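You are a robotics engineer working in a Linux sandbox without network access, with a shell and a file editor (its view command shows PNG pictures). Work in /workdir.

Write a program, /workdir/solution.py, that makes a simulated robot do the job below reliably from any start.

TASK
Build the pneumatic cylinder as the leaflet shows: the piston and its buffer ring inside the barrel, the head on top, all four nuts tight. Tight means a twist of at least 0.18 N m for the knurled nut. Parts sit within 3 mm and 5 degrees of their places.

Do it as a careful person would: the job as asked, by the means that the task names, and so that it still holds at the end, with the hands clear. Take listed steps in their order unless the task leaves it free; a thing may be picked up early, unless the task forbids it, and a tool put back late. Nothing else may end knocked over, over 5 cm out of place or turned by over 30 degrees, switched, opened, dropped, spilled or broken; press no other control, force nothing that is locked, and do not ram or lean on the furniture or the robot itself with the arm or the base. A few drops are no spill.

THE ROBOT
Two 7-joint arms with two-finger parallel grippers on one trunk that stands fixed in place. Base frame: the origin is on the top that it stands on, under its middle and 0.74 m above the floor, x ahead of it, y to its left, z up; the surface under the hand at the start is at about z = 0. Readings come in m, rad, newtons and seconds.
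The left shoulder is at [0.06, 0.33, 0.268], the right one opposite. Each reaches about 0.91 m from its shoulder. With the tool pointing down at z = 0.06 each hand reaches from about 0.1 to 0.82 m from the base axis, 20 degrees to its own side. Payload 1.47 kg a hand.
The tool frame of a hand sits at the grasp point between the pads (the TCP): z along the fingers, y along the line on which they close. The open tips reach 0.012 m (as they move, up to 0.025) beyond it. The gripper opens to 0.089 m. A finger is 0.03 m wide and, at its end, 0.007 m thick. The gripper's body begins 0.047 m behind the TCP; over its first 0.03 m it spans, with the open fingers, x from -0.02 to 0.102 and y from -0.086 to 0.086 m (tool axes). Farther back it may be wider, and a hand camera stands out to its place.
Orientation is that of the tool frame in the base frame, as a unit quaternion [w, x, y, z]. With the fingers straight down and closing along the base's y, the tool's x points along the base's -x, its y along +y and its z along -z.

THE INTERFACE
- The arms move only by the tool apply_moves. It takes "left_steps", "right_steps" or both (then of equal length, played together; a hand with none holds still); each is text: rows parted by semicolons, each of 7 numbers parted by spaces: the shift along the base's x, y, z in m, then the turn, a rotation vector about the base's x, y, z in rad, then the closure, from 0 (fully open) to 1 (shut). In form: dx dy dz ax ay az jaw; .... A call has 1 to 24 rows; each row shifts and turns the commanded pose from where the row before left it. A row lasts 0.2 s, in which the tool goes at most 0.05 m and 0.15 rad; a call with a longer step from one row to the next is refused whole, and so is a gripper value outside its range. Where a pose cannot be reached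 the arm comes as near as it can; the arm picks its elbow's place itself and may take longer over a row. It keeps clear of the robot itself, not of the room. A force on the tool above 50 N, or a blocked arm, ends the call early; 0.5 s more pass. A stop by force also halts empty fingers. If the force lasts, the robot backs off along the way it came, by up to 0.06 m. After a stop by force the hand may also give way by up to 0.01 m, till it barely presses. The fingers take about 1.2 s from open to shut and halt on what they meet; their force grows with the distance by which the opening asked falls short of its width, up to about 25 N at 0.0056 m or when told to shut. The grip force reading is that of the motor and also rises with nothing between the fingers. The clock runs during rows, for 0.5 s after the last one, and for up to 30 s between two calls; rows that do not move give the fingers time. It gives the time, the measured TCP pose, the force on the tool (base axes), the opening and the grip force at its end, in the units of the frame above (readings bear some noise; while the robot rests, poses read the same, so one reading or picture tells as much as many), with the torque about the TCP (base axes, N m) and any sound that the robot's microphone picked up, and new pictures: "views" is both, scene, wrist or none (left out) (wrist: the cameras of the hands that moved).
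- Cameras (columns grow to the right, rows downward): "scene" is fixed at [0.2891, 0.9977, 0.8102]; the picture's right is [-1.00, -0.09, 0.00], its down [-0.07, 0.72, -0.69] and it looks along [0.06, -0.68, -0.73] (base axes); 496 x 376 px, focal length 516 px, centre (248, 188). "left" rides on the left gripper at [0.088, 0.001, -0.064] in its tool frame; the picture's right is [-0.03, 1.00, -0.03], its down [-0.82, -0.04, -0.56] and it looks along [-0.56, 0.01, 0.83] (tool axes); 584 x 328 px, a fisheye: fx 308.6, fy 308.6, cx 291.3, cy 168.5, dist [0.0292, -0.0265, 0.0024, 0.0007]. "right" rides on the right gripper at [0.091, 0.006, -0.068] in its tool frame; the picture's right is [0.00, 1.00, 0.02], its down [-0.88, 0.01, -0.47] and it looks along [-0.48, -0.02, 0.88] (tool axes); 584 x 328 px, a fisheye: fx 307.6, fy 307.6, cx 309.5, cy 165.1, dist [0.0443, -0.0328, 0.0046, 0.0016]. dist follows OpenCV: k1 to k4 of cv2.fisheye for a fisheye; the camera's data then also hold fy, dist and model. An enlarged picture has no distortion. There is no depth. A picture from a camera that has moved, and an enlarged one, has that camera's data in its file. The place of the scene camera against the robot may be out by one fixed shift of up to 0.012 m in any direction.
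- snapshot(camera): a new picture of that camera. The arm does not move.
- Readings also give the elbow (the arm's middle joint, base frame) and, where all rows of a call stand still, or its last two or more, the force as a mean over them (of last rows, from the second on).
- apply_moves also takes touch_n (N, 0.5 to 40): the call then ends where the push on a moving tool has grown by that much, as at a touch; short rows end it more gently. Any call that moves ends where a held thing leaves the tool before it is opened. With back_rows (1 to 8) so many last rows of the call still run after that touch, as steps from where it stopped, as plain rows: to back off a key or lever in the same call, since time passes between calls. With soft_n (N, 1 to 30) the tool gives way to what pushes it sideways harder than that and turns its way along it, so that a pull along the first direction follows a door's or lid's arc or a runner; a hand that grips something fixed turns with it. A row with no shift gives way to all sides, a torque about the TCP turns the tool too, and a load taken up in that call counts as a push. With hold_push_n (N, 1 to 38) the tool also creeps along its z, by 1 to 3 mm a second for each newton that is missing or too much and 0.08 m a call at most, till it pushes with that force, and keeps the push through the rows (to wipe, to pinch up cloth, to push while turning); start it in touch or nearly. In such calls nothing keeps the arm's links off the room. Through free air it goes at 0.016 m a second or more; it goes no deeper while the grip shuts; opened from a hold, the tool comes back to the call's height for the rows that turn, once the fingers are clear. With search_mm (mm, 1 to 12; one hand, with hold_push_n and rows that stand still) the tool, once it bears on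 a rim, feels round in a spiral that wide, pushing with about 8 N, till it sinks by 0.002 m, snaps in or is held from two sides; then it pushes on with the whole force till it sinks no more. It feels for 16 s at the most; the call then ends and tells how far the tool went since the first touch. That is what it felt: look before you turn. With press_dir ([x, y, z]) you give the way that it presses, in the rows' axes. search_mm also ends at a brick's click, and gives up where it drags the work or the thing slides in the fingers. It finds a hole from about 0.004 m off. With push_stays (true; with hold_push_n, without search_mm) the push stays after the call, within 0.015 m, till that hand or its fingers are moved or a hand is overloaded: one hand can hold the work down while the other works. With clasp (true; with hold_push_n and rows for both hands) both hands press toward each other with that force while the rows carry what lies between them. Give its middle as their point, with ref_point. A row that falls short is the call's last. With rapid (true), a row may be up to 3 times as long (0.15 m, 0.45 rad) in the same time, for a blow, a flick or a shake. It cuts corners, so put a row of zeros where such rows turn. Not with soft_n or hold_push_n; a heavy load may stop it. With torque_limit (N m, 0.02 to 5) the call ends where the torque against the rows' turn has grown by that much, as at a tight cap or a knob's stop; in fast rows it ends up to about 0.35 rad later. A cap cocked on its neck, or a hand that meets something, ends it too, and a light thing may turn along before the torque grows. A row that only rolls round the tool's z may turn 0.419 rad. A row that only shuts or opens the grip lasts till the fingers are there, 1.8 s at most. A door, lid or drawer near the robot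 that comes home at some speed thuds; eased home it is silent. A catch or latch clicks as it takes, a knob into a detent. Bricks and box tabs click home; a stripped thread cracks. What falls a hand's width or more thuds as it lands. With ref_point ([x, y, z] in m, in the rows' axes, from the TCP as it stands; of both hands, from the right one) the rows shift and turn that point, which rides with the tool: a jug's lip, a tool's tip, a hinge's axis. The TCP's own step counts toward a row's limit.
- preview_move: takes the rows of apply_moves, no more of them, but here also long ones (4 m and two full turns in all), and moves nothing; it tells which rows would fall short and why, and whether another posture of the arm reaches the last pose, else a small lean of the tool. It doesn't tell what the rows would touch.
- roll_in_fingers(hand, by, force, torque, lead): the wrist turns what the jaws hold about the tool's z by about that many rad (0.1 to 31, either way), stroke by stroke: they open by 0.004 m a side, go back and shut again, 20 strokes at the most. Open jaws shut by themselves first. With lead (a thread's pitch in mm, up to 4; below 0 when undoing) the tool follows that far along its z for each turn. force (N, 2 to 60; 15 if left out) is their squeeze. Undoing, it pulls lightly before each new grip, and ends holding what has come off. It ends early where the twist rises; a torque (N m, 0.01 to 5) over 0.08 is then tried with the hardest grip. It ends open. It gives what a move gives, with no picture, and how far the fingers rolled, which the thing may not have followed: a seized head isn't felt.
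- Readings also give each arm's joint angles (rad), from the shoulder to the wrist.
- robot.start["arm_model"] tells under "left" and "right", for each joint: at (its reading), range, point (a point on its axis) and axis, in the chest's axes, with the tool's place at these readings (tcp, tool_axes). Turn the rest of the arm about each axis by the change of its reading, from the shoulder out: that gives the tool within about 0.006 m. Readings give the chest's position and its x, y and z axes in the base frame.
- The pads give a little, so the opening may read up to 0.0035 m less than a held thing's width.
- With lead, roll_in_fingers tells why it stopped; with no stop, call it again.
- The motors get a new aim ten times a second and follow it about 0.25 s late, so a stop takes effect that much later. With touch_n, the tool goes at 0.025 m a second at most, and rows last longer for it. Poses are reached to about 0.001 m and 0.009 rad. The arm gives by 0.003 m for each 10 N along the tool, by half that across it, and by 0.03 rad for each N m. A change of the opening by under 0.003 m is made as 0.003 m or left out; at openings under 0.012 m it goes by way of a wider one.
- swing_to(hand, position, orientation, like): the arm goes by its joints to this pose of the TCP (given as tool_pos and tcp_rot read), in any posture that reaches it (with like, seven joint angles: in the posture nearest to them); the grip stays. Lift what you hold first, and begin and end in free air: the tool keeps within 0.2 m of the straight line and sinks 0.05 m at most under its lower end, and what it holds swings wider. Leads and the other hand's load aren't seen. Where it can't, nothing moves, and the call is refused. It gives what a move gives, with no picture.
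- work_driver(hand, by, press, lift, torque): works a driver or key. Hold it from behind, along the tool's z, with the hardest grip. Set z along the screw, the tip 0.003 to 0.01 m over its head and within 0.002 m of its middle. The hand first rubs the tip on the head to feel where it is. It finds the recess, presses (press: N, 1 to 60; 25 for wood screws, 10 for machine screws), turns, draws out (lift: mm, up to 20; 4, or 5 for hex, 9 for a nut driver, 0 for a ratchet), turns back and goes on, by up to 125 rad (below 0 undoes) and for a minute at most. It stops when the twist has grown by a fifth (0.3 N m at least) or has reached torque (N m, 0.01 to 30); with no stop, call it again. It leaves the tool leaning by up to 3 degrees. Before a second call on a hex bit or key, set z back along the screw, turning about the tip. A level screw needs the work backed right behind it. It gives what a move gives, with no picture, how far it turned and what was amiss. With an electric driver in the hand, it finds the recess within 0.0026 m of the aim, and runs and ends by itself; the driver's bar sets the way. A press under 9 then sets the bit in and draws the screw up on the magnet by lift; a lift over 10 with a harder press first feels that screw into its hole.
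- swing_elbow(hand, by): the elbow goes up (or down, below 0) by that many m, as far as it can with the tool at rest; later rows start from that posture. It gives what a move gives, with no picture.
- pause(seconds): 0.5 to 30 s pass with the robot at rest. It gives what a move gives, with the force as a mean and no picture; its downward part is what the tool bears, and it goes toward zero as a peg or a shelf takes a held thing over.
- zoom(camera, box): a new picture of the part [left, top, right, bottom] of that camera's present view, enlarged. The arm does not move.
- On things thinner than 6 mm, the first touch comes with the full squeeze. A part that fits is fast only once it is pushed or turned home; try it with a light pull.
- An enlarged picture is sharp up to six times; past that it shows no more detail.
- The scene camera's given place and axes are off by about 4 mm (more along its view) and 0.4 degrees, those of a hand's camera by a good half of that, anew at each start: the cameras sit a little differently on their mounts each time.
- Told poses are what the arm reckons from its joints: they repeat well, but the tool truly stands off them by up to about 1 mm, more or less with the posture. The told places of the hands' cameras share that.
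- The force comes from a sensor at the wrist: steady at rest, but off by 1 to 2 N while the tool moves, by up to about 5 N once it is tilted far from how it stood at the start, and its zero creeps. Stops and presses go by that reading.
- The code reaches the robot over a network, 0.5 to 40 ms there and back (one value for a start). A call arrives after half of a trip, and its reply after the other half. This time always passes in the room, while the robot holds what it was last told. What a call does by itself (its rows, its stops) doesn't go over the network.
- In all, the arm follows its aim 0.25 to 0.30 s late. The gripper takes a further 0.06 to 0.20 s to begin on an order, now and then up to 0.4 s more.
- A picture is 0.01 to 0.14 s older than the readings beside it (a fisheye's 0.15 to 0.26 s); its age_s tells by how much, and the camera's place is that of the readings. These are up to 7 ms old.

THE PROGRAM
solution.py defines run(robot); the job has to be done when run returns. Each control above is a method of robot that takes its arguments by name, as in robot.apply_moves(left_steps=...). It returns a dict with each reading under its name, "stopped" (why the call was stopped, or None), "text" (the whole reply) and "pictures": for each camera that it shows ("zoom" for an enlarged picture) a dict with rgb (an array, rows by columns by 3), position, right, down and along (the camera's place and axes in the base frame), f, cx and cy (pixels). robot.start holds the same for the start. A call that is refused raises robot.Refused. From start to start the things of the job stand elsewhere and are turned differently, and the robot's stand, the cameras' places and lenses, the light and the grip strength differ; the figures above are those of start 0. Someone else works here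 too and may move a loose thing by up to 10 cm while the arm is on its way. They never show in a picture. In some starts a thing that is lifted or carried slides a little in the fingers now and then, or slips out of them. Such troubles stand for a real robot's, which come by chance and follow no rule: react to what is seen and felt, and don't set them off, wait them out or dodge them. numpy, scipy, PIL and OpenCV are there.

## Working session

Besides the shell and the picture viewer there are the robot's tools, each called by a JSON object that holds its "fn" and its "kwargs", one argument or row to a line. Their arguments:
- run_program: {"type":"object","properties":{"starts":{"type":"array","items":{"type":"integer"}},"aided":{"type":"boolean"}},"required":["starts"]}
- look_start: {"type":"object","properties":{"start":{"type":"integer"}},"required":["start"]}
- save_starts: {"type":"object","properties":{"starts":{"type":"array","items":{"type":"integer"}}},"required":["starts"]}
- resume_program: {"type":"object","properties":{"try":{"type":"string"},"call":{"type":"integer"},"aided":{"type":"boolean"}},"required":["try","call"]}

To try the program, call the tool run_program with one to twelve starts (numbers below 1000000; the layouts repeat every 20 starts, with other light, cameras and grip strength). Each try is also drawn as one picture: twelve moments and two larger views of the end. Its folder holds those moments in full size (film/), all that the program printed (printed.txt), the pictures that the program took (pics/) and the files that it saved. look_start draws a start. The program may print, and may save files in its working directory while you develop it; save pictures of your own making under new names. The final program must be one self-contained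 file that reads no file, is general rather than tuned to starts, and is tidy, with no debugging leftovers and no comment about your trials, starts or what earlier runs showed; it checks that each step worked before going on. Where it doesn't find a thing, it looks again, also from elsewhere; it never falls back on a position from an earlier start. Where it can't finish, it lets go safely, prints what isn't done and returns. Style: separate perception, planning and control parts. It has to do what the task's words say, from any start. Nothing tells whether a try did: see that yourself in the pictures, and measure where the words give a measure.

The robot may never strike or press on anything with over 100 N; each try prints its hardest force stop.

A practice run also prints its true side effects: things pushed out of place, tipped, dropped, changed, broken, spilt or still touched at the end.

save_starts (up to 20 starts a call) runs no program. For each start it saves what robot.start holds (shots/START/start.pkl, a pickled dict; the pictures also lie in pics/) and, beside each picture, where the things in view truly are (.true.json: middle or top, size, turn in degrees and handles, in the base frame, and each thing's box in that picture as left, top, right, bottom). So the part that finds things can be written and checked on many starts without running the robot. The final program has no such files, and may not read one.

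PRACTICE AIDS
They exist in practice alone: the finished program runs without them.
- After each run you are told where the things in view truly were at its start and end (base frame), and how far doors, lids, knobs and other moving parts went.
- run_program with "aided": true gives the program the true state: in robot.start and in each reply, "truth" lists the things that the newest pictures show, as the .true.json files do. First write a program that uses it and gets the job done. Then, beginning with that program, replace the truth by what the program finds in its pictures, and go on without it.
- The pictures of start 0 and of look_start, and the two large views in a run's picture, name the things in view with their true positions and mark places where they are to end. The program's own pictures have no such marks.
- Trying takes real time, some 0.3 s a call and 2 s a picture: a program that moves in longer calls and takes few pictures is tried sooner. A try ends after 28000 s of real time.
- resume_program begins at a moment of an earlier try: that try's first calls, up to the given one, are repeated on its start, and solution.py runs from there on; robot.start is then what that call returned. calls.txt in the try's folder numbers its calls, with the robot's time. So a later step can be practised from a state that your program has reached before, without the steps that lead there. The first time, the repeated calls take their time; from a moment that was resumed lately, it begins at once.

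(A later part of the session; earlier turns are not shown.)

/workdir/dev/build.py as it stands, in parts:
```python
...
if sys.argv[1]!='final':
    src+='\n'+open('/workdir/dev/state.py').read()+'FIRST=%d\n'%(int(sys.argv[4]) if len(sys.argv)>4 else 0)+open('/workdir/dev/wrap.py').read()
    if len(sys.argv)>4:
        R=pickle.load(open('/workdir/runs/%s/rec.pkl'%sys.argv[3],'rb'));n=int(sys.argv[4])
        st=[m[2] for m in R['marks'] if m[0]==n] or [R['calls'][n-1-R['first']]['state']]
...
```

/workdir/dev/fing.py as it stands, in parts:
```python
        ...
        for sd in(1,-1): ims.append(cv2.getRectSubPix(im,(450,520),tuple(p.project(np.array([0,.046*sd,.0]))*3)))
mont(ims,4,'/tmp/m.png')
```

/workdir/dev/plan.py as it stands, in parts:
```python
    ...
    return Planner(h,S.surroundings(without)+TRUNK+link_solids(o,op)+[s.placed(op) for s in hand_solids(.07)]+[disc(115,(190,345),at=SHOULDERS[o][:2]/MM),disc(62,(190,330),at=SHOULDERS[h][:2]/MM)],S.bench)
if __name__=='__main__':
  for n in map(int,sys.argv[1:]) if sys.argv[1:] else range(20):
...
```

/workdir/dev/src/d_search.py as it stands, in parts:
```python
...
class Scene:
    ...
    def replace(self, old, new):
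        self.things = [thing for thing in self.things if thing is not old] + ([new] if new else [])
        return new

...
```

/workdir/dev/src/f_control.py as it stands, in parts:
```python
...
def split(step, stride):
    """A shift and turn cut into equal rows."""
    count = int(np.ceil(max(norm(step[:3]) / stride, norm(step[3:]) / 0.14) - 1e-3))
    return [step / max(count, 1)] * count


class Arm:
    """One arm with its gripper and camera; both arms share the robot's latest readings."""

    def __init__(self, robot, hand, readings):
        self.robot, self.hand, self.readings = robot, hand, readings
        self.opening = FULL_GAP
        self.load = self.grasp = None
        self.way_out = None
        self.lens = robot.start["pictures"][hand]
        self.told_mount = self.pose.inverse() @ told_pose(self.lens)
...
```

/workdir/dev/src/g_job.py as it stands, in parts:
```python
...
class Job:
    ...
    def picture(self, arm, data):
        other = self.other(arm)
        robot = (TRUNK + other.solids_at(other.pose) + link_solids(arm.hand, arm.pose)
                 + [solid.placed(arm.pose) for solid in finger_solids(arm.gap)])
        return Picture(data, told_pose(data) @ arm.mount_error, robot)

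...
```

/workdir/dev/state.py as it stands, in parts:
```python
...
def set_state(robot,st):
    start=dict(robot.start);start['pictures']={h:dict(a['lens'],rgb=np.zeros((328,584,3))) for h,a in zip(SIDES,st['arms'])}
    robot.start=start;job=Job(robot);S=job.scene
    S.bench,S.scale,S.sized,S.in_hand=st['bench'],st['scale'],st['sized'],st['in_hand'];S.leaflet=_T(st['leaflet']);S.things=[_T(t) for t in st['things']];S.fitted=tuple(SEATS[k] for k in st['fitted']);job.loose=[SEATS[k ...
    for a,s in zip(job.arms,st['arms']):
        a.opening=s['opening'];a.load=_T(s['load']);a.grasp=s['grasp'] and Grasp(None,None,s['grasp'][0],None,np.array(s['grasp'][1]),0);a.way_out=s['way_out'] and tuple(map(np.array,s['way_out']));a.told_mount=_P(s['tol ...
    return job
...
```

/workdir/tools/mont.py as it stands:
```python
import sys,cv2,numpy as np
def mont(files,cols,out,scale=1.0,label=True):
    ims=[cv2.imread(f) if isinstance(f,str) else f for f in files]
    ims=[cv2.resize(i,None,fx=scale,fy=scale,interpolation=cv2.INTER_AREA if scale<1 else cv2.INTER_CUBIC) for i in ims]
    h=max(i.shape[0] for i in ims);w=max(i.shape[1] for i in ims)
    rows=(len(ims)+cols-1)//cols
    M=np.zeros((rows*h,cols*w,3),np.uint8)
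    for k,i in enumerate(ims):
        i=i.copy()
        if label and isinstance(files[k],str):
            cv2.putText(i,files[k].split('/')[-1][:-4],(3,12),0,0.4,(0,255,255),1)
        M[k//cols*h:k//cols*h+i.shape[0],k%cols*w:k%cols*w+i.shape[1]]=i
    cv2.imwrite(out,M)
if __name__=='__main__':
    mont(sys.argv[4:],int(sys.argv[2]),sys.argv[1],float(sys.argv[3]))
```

```bash
cd /workdir; sed -n '/> station_base/,$p' runs/016_start4/log.txt | cut -c1-260 | head -40; echo; sed -n '/> station_base/,$p' runs/016_start9/log.txt | cut -c1-260 | head -85
```

```text
34 57 > station_base
36 64    mv r 24 d 34.0 -279.6 231.0 -> 260.3 -519.2 420.9 h0.002 p0.448 j7 -0.61 F 0.1 -0.8 -0.6 T 0.03 g 88.7  
37 65    mv l 1 d 0.0 0.0 0.0 -> 259.9 520.2 419.6 h-0.005 p0.448 j7 -0.64 F 0.2 -0.2 0.4 T 0.02 g 78.0  
38 65    PREVIEW left hand would fall short: row 19, 20, 21 (row 19: the arm would meet the other arm; short by 0.006 m and 0.0 rad; another posture of the arm reaches the last pose)
39 65    PREVIEW left hand would fall short: row 19, 20, 21 (row 19: the arm would meet the other arm; short by 0.006 m and 0.0 rad; another posture of the arm reaches the last pose)
40 65    PREVIEW left hand would fall short: row 20, 21 (row 20: the arm would meet the other arm; short by 0.049 m and 0.0 rad; another posture of the arm reaches the last pose)
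41 65    PREVIEW left hand would fall short: row 19, 20, 21 (row 19: the arm would meet the other arm; short by 0.006 m and 0.0 rad; another posture of the arm reaches the last pose)
42 65    PREVIEW left hand would fall short: row 19, 20, 21 (row 19: the arm would meet the other arm; short by 0.005 m and 0.0 rad; another posture of the arm reaches the last pose)
43 67    mv l 1 d 0.0 0.0 0.0 -> 259.9 520.2 419.6 h-0.005 p0.448 j7 -0.64 F 0.2 -0.2 0.3 T 0.01 g 68.9  
44 67    PREVIEW left hand would fall short: row 19, 20, 21 (row 19: the arm would meet the other arm; short by 0.006 m and 0.0 rad; another posture of the arm reaches the last pose)
45 67    PREVIEW left hand would fall short: row 20, 21 (row 20: the arm would meet the other arm; short by 0.049 m and 0.0 rad; another posture of the arm reaches the last pose)
46 67    PREVIEW left hand would fall short: row 19, 20, 21 (row 19: the arm would meet the other arm; short by 0.006 m and 0.017 rad; another posture of the arm reaches the last pose)
47 67    PREVIEW left hand would fall short: row 19, 20, 21 (row 19: the arm would meet the other arm; short by 0.006 m and 0.0 rad; another posture of the arm reaches the last pose)
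48 67    PREVIEW left hand would fall short: row 19, 20, 21 (row 19: the arm would meet the other arm; short by 0.005 m and 0.0 rad; another posture of the arm reaches the last pose)
49 69    mv l 1 d 0.0 0.0 0.0 -> 259.9 520.2 419.5 h-0.005 p0.448 j7 -0.64 F 0.2 -0.3 0.3 T 0.01 g 78.0  
51 75    mv l 24 d 43.8 -399.7 -243.8 -> 303.6 120.3 176.5 h0.903 p-0.600 j7 0.83 F 0.2 -0.3 0.2 T -0.01 g 78.0  
52 78    mv l 11 d -148.8 -291.9 -19.4 -> 154.9 -171.8 157.0 h0.903 p-0.600 j7 1.52 F 0.3 -0.5 0.0 T -0.03 g 78.0  
52 78   approach the base: left cost 4.17 pitch -0.60
53 78   confirm base[140.0 -190.0 -9.2 y141.5 t0.0] moved 0.0 0.3 0.1 score 0.79
56 79    mv l 1 d 0.0 0.7 0.0 -> 155.4 -170.2 156.8 h0.903 p-0.600 j7 1.52 F 0.0 -0.5 0.1 T -0.01 g 78.0  
57 80    mv l 1 d 0.0 -0.9 0.0 -> 155.2 -171.3 157.0 h0.903 p-0.600 j7 1.52 F 0.2 -0.3 0.0 T -0.02 g 78.0  
58 83    mv l 16 d 0.0 0.0 -60.5 touch_n=5 -> 155.6 -171.8 96.6 h0.903 p-0.600 j7 1.48 F 0.2 -0.3 -0.1 T 0.0 g 78.0  
59 85    mv l 1 d 0.0 0.0 0.0 -> 155.2 -171.5 96.5 h0.903 p-0.600 j7 1.48 F -0.1 -0.5 0.1 T 0.01 g 59.2  
60 86    mv l 3 d -19.8 -25.0 20.3 -> 135.7 -196.7 116.6 h0.905 p-0.599 j7 1.60 F 0.3 -0.1 -5.4 T -0.01 g 59.2  
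61 87    mv l 2 d 0.0 0.0 15.0 -> 135.7 -196.0 131.2 h0.902 p-0.598 j7 1.61 F -0.2 -0.4 -5.2 T 0.01 g 59.2  
61 87 > set_down
62 87   locate_held base slid [-18.2  -0.5  11.2] turn [  0.2 -12.3   0.2] q 0.66
62 87 MISHAP no hand can reach a free place
62 87 > recover
63 101    mv l 3 d 0.0 0.0 25.1 -> 134.9 -196.5 155.7 h0.905 p-0.599 j7 1.63 F 0.0 -0.1 -5.4 T 0.0 g 59.2  
65 101 > station_base
65 101 END cpu 26 real 136

33 54 > station_base
34 55    mv l 1 d 0.0 0.0 0.0 -> 187.8 29.8 191.7 h-2.616 p-0.006 j7 -1.47 F -0.2 -0.3 -0.6 T 0.0 g 80.0  
36 58    mv l 13 d 19.8 38.1 -29.1 -> 207.8 68.3 162.2 h-1.690 p0.001 j7 -0.70 F -0.3 -0.1 -0.2 T 0.0 g 80.0  
36 58   approach the base: left cost 0.14 pitch 0.00
37 58   confirm base[204.4 40.1 -8.4 y83.5 t0.0] moved -0.1 0.2 -0.0 score 0.85
40 63    mv l 17 d 0.0 0.0 -64.9 touch_n=5 -> 207.7 67.7 97.5 h-1.690 p0.001 j7 -0.70 F -0.1 -0.1 -0.4 T 0.0 g 80.0  
41 65    mv l 1 d 0.0 0.0 0.0 -> 207.7 67.6 97.6 h-1.690 p0.001 j7 -0.70 F -0.5 0.5 0.7 T -0.07 g 62.3  
42 66    mv l 3 d -3.9 -34.0 21.8 -> 203.7 34.3 118.6 h-1.690 p0.000 j7 -0.64 F -0.2 0.4 -5.5 T -0.01 g 62.3  
43 67    mv l 2 d 0.0 0.0 15.0 -> 204.0 34.0 134.3 h-1.690 p0.002 j7 -0.64 F -0.5 0.0 -6.4 T 0.0 g 62.3  
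43 67 > set_down
44 67   locate_held base slid [-4.   0.3  0.6] turn [-0.  -4.8  0. ] q 0.82
46 75    mv l 19 d -1.8 71.1 12.4 -> 202.4 106.0 146.7 h-0.006 p0.004 j7 0.75 F -0.1 -0.2 -6.5 T 0.0 g 62.3  
46 75   approach a free place: left cost 0.93 pitch 0.00
47 77    mv l 8 d 0.0 0.0 -19.0 touch_n=5 -> 202.4 105.7 128.6 h-0.006 p0.004 j7 0.75 F -0.9 0.2 -4.1 T 0.01 g 62.3  
48 81    mv l 11 d -46.8 0.2 -28.1 touch_n=8 -> 156.8 104.9 103.1 h-0.007 p0.376 j7 1.37 F -1.0 -0.9 -2.2 T -0.06 g 62.3 STOP stopped in row 11 (left hand): the force on the tool changed by as much as was asked; the commanded pose now l 
49 81    mv l 6 d 0.0 0.0 -9.5 touch_n=6 -> 157.0 105.4 103.1 h-0.004 p0.372 j7 1.36 F -1.5 1.1 -3.2 T 0.04 g 62.3 STOP stopped in row 2 (left hand): the force on the tool changed by as much as was asked; the commanded pose now li 
50 82    mv l 1 d 0.0 0.0 0.0 -> 158.4 105.4 103.2 h-0.004 p0.372 j7 1.36 F -0.7 0.2 -0.8 T -0.01 g 69.3  
51 84    mv l 4 d 0.0 0.0 59.4 -> 158.0 105.9 163.0 h-0.004 p0.366 j7 1.27 F -0.9 0.0 -0.8 T 0.0 g 69.3  
52 84   confirm base[194.1 105.8 -8.3 y-179.1 t0.0] moved 4.4 0.6 0.1 score 0.85
52 84 > fit 0
54 90    mv l 24 d 102.0 414.1 13.6 -> 260.2 519.8 176.3 h0.002 p0.450 j7 -0.49 F -1.1 0.8 -0.8 T -0.04 g 69.3  
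55 92    mv l 7 d 0.0 0.0 243.4 -> 260.1 518.9 420.1 h0.002 p0.450 j7 -0.37 F -0.9 0.6 -0.6 T -0.04 g 69.3  
56 93    mv r 1 d 0.0 0.0 0.0 -> 259.7 -518.8 419.8 h0.004 p0.448 j7 -0.12 F -0.2 0.7 0.2 T -0.05 g 67.9  
58 99    mv r 24 d 53.0 50.4 -243.2 -> 312.5 -468.2 176.6 h-2.097 p0.004 j7 1.95 F -0.1 0.3 0.3 T 0.0 g 67.9  
59 101    mv r 7 d -36.7 42.3 -57.1 -> 275.8 -425.9 120.0 h-2.106 p0.004 j7 2.04 F 0.1 0.4 0.5 T 0.01 g 67.9  
59 101   approach the barrel: right cost 0.51 pitch 0.00
60 101   confirm barrel[275.3 -427.2 -8.0 y-0.4 t0.0] moved -0.8 -1.1 0.4 score 0.75
63 102    mv r 1 d 0.0 -1.3 0.0 -> 275.9 -427.2 120.0 h-2.106 p0.004 j7 2.04 F -0.3 0.2 0.3 T 0.01 g 67.9  
64 106    mv r 16 d 0.0 0.0 -57.4 touch_n=5 -> 276.6 -427.3 62.1 h-2.106 p0.004 j7 2.05 F -0.1 0.3 0.4 T 0.01 g 67.9  
65 108    mv r 1 d 0.0 0.0 0.0 -> 276.5 -427.3 62.1 h-2.106 p0.004 j7 2.05 F 0.1 0.4 0.6 T 0.0 g 49.6  
66 109    mv r 2 d 0.0 0.0 15.0 -> 276.2 -427.4 77.7 h-2.106 p0.004 j7 2.05 F 0.0 0.3 -0.1 T 0.0 g 49.6  
68 115    mv r 24 d 43.1 228.9 29.6 -> 320.2 -197.3 107.4 h0.038 p0.000 j7 0.75 F 0.0 0.2 0.0 T 0.0 g 49.6  
69 120    mv r 24 d -71.1 221.5 90.4 -> 248.6 24.0 198.5 h2.277 p0.002 j7 -1.02 F -0.1 0.5 -0.3 T 0.0 g 49.6  
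70 123    mv r 12 d -53.6 82.7 1.0 -> 195.4 106.9 198.5 h-3.124 p-0.000 j7 -1.88 F -0.1 0.5 0.0 T 0.0 g 49.6  
70 123   approach the base: right cost 0.11 pitch 0.00
71 123   locate_held barrel slid [ 1.1 -0.2  2.9] turn [-0.   1.8  0.1] q 0.69
72 123   confirm base[193.1 106.0 -8.4 y-179.0 t0.0] moved -1.1 0.2 -0.2 score 0.83
73 124    mv r 1 d -3.0 -0.7 -5.0 -> 191.8 106.4 193.3 h-3.126 p-0.026 j7 -1.84 F 0.1 0.1 -0.1 T 0.0 g 49.6  
74 125    mv r 1 d 0.7 0.0 0.0 -> 193.1 106.4 192.9 h-3.126 p-0.024 j7 -1.85 F 0.1 0.2 0.0 T 0.01 g 49.6  
75 131    mv r 24 d 0.0 0.0 -106.0 touch_n=7 -> 193.6 106.5 89.8 h-3.126 p-0.024 j7 -2.02 F 0.0 0.3 1.0 T 0.0 g 49.6 STOP stopped in row 24 (right hand): the force on the tool changed by as much as was asked; the commanded pose now  
76 132    mv r 1 d 0.0 0.0 0.0 -> 192.7 105.8 89.7 h-3.126 p-0.024 j7 -2.02 F 0.1 0.2 0.4 T 0.0 g 57.1  
77 134    mv r 6 d 0.0 0.0 109.0 -> 193.3 105.8 198.8 h-3.126 p-0.024 j7 -1.84 F 0.1 0.1 0.3 T 0.0 g 57.1  
78 134   confirm base[193.3 106.1 -8.2 y-179.0 t0.0] moved 0.2 0.1 0.3 score 0.82
78 134 > fit 1
79 136    mv r 1 d 0.0 0.0 0.0 -> 193.3 105.8 198.6 h-3.126 p-0.024 j7 -1.84 F 0.2 0.2 0.3 T 0.0 g 29.9  
81 142    mv r 24 d -3.7 -127.4 -22.0 -> 188.8 -21.6 176.6 h0.263 p-0.006 j7 1.08 F 0.0 0.3 0.2 T 0.0 g 29.9  
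82 144    mv r 9 d -1.0 -34.7 -21.7 -> 187.6 -56.8 154.5 h-0.524 p-0.001 j7 1.80 F 0.1 0.1 0.3 T 0.0 g 29.9  
82 144   approach the piston: right cost 0.22 pitch 0.00
83 144   confirm piston[188.4 -55.7 -8.2 y0.0 t0.0] moved -0.1 0.6 0.1 score 0.71
86 145    mv r 1 d 0.8 1.1 0.0 -> 187.6 -55.2 154.6 h-0.522 p-0.001 j7 1.80 F 0.0 0.2 0.4 T 0.0 g 29.9  
87 146    mv r 1 d 0.8 0.0 0.0 -> 188.9 -55.0 154.8 h-0.524 p-0.001 j7 1.80 F 0.0 0.1 0.3 T 0.0 g 29.9  
88 147    mv r 1 d 0.0 -0.7 0.0 -> 188.8 -55.0 154.7 h-0.522 p-0.001 j7 1.80 F 0.1 0.0 0.3 T 0.01 g 29.9  
89 150    mv r 16 d 0.0 0.0 -58.9 touch_n=5 -> 188.9 -55.8 96.3 h-0.522 p-0.001 j7 1.78 F 0.0 0.2 0.4 T 0.01 g 29.9  
90 152    mv r 1 d 0.0 0.0 0.0 -> 188.8 -56.0 96.1 h-0.526 p-0.001 j7 1.78 F 0.0 0.0 0.3 T 0.02 g 12.5  
91 153    mv r 2 d -0.4 0.2 0.1 -> 188.8 -56.0 96.1 h-0.526 p-0.001 j7 1.78 F 0.0 -0.2 0.4 T 0.01 g 12.5  
92 154    mv r 2 d 0.0 0.0 15.0 -> 188.5 -56.0 111.0 h-0.526 p-0.001 j7 1.80 F 0.2 0.1 -2.3 T 0.0 g 12.5  
94 157    mv r 15 d 6.2 162.2 121.6 -> 194.3 106.8 231.6 h0.016 p-0.004 j7 1.27 F 0.4 0.4 0.4 T 0.0 g 0.0 STOP stopped in row 13 (right hand): the held thing left the tool; the commanded pose is now the measured one  NOTE heard: thud
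94 157 MISHAP the piston slipped out of the fingers
94 157 > recover
95 158    mv r 1 d 0.0 0.0 0.0 -> 194.2 106.5 231.4 h0.014 p-0.004 j7 1.27 F 0.1 0.1 0.3 T 0.01 g 8.1  
96 159    mv r 1 d 0.0 0.0 0.0 -> 194.2 106.5 231.4 h0.014 p-0.004 j7 1.27 F 0.0 0.3 0.4 T 0.0 g 8.1  
98 159   recognise piston[191.0 29.0 13.2 y93.9 t97.6] score 0.58
98 159 > fit 1
98 159 > survey
100 162    mv l 8 d 80.0 1.0 0.3 -> 339.9 519.8 420.4 h-0.002 p0.352 j7 -0.32 F -0.7 0.3 -0.3 T -0.01 g 69.3  
102 169    mv r 24 d 145.9 -626.5 150.9 -> 340.5 -519.4 383.4 h0.002 p0.352 j7 0.12 F 0.1 0.7 0.5 T -0.03 g 8.1  
103 170    mv r 2 d 0.0 0.0 37.7 -> 340.0 -519.5 420.9 h0.002 p0.354 j7 0.10 F 0.1 0.5 0.5 T -0.03 g 8.1  
107 174    mv l 15 d 80.1 -299.8 -0.4 -> 420.4 219.9 419.8 h0.004 p0.493 j7 0.35 F -0.8 0.3 -0.4 T -0.02 g 69.3  
109 178    mv r 15 d 80.0 299.6 -0.6 -> 420.0 -219.7 419.6 h-0.001 p0.499 j7 0.74 F 0.2 0.6 0.5 T -0.04 g 8.1  
113 181    mv l 10 d -120.4 -70.1 0.1 -> 299.2 150.3 419.6 h-0.002 p0.158 j7 0.51 F -0.3 0.1 -0.5 T 0.0 g 69.3  
115 184    mv r 10 d -120.1 69.8 0.3 -> 300.0 -150.4 420.1 h0.004 p0.148 j7 0.86 F 0.0 0.3 0.5 T -0.01 g 8.1  
117 184   recognise piston[196.7 12.4 14.2 y-49.9 t98.7] score 0.27
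117 184 > survey
119 190    mv r 20 d -100.0 -449.6 -0.1 -> 199.4 -599.9 419.7 h0.002 p0.253 j7 -0.12 F 0.2 0.4 0.3 T -0.02 g 8.1  
121 196    mv l 21 d -99.3 449.8 0.4 -> 200.1 600.3 420.8 h0.003 p0.249 j7 -0.55 F -0.4 0.3 -0.5 T -0.01 g 69.3  
125 200    mv l 15 d 279.9 -120.3 -0.8 -> 479.5 479.6 420.1 h-0.002 p0.601 j7 -0.19 F -0.9 0.3 -0.4 T -0.03 g 69.3  
127 204    mv r 16 d 280.2 119.7 0.2 -> 480.8 -479.3 420.0 h0.000 p0.599 j7 0.32 F 0.1 0.8 0.2 T -0.07 g 8.1  
131 208    mv l 16 d -109.4 -339.6 -0.1 -> 370.5 140.6 419.6 h0.006 p-0.004 j7 0.51 F 0.0 0.3 -0.4 T 0.0 g 69.3  
133 213    mv r 16 d -110.8 339.4 -0.1 -> 369.9 -140.2 419.6 h-0.002 p0.000 j7 0.76 F 0.1 0.1 0.3 T 0.0 g 8.1  
135 213   recognise piston[196.9 11.5 13.5 y-45.2 t98.1] score 0.28
135 213 MISHAP the piston is nowhere to be seen
135 213 > recover
137 213   recognise piston[197.7 10.7 14.0 y-44.4 t98.6] score 0.27
137 213 > fit 1
137 213 > survey
```

View /workdir/runs/016_start9/film.png

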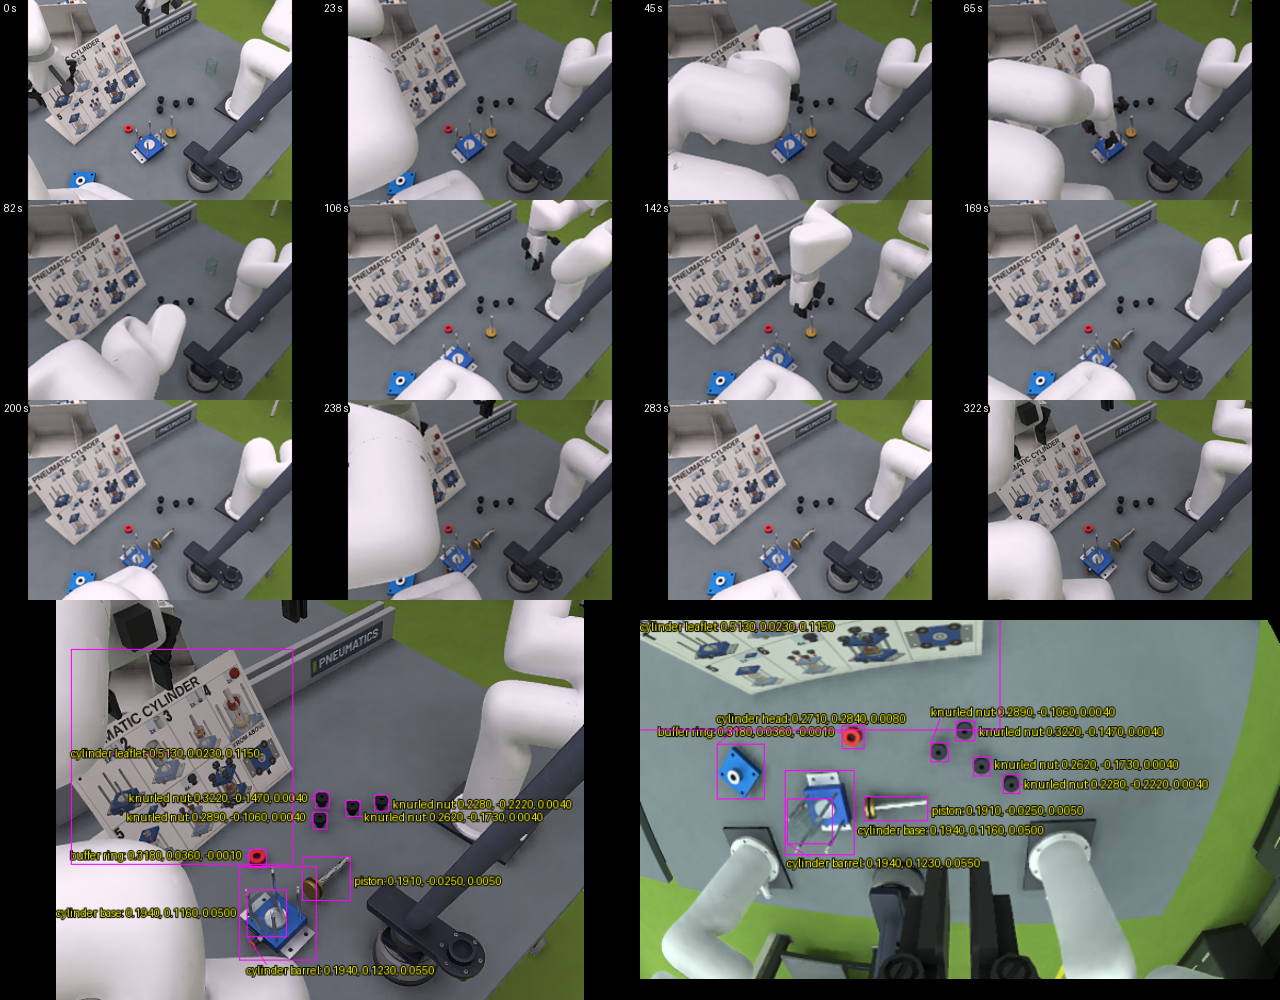

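```bash
cd /workdir && cat > dev/rep.py <<'E'
from load import *
exec(open('/workdir/dev/state.py').read())
from PIL import Image
class Run:
    def __init__(s,name):
        s.dir=glob.glob('/workdir/runs/'+name.replace(':','_start'))[0];R=pickle.load(open(s.dir+'/rec.pkl','rb'));s.R=R
        s.calls={i+1+R['first']:c for i,c in enumerate(R['calls'])}
        files=[f for f in sorted(glob.glob(s.dir+'/pics/*.png'),key=lambda f:int(f.split('/')[-1].split('_')[0])) if '/000_' not in f]
        ns=[n for n,c in s.calls.items() if c['pics']];s.files=dict(zip(ns,files[len(files)-len(ns):] if len(files)>=len(ns) else files));s.npics=(len(ns),len(files))
    def data(s,n):
        d=dict(next(iter(s.calls[n]['pics'].values())))
        d['rgb']=cv2.imdecode(d['png'],1) if 'png' in d else np.array(Image.open(s.files[n]).convert('RGB'));return d
    def job(s,n,state=None):
        rd={}
        for k in sorted(s.calls):
            if k<=n and 't' in s.calls[k]['reply']: rd=s.calls[k]['reply']
        st=state or s.calls[n].get('state') or [m[2] for m in s.R['marks'] if m[0]<=n][-1]
        return set_state(types.SimpleNamespace(start=s.calls[n].get('readings',rd)),st)
    def arm(s,job,n): return job.arms[s.calls[n]['kw']['camera']=='right']
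    def pic(s,n):
        j=s.job(n);return j.picture(s.arm(j,n),s.data(n))
    def truth(s,n): return truth(s.calls[n]['reply'])
    def show(s,ns,cols=3,scale=.7):
        ims=[]
        for n in ns:
            im=np.ascontiguousarray(s.data(n)['rgb'][...,::-1]);cv2.putText(im,str(n),(3,16),0,.6,(0,255,255),1);ims.append(im)
        mont(ims,cols,'/tmp/m.png',scale)
if __name__=='__main__': Run(sys.argv[1]).show(list(map(int,sys.argv[4:])),int(sys.argv[2]),float(sys.argv[3]))
E
cd dev && python - <<'E'
from rep import *
r=Run('016:9');print(r.npics)
print(r.calls[94]['kw']['right_steps'].replace(';','\n'));print(r.calls[94]['reply']['text'])
for n in (78,84,85,97,98): print(n,[(t['name'],t['centre'],t['yaw'],t['tilt']) for t in r.calls[n]['reply']['truth'] if t['name'].split()[-1] in('barrel','base','piston')])
r.show([71,78,83,97,98,116])
E
```

```text
(69, 69)
0.000000 0.000000 0.000000 0.002119 -0.001230 0.000000 1.000000
0.000000 0.000000 0.000000 0.000000 0.000000 0.000000 1.000000
0.001030 0.027031 0.000000 0.000407 0.000780 0.090869 1.000000
0.000515 0.013515 0.012232 0.000167 0.000407 0.045435 1.000000
0.000515 0.013515 0.012232 0.000167 0.000407 0.045435 1.000000
0.000258 0.006758 0.024032 0.000065 0.000210 0.022717 1.000000
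0.000258 0.006758 0.024032 0.000065 0.000210 0.022717 1.000000
0.000258 0.006758 0.024032 0.000065 0.000210 0.022717 1.000000
0.000258 0.006758 0.024032 0.000065 0.000210 0.022717 1.000000
0.001030 0.027031 0.000030 0.000182 0.000861 0.090869 1.000000
0.001030 0.027031 0.000000 0.000103 0.000874 0.090869 1.000000
0.001030 0.027031 0.000000 0.000023 0.000880 0.090869 1.000000
0.000000 0.000000 0.000000 0.000000 0.000000 0.000000 1.000000
0.000000 0.000000 0.000948 -0.002457 -0.000048 -0.000000 1.000000
0.000000 0.000000 0.000000 0.000000 0.000000 0.000000 1.000000
t: 156.9
left_tool_pos: [0.2599, 0.5191, 0.4197]
left_tcp_rot: [0.0, 0.975, 0.001, 0.223]
left_contact_force: [-0.9, 0.7, -0.5]
left_torque: [-0.08, -0.16, -0.05]
left_finger_gap: 0.0693
left_finger_force: 0.0
left_joint angles: [-0.031, -1.107, -0.461, 2.297, -0.265, 1.457, -0.37]
left_elbow: [-0.182, 0.3461, 0.4409]
right_tool_pos: [0.1943, 0.1068, 0.2316]
right_tcp_rot: [0.001, 1.0, 0.008, -0.002]
right_contact_force: [0.4, 0.4, 0.4]
right_torque: [-0.04, 0.05, 0.0]
right_finger_gap: 0.0
right_finger_force: 16.9
right_joint angles: [1.616, -0.042, -0.34, 2.075, -0.012, 1.108, 1.267]
right_elbow: [0.0759, -0.2919, 0.5631]
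right joints allow a turn about the tool's z of: [1.745, -4.189]
chest position: [0.0, -0.0001, 0.268]
chest axes: [[1.0, 0.0, 0.0], [0.0, 1.0, 0.0], [0.0, 0.0, 1.0]]
heard: thud
stopped in row 13 (right hand): the held thing left the tool; the commanded pose is now the measured one
78 [('cylinder base', [0.194, 0.116, 0.05], -179.0, 0), ('cylinder barrel', [0.194, 0.106, 0.051], -63.0, 0), ('piston', [0.188, -0.056, 0.046], -153.0, 0)]
84 [('cylinder base', [0.194, 0.116, 0.05], -179.0, 0), ('cylinder barrel', [0.194, 0.106, 0.051], -63.0, 0), ('piston', [0.188, -0.056, 0.046], -153.0, 0)]
85 [('cylinder base', [0.194, 0.116, 0.05], -179.0, 0), ('cylinder barrel', [0.194, 0.106, 0.051], -63.0, 0), ('piston', [0.188, -0.056, 0.046], -153.0, 0)]
97 [('cylinder base', [0.194, 0.116, 0.05], -179.0, 0), ('cylinder barrel', [0.194, 0.123, 0.055], -71.0, 10), ('piston', [0.191, -0.025, 0.005], 169.0, 99)]
98 [('cylinder base', [0.194, 0.116, 0.05], -179.0, 0), ('cylinder barrel', [0.194, 0.123, 0.055], -71.0, 10), ('piston', [0.191, -0.025, 0.005], 169.0, 99)]
```

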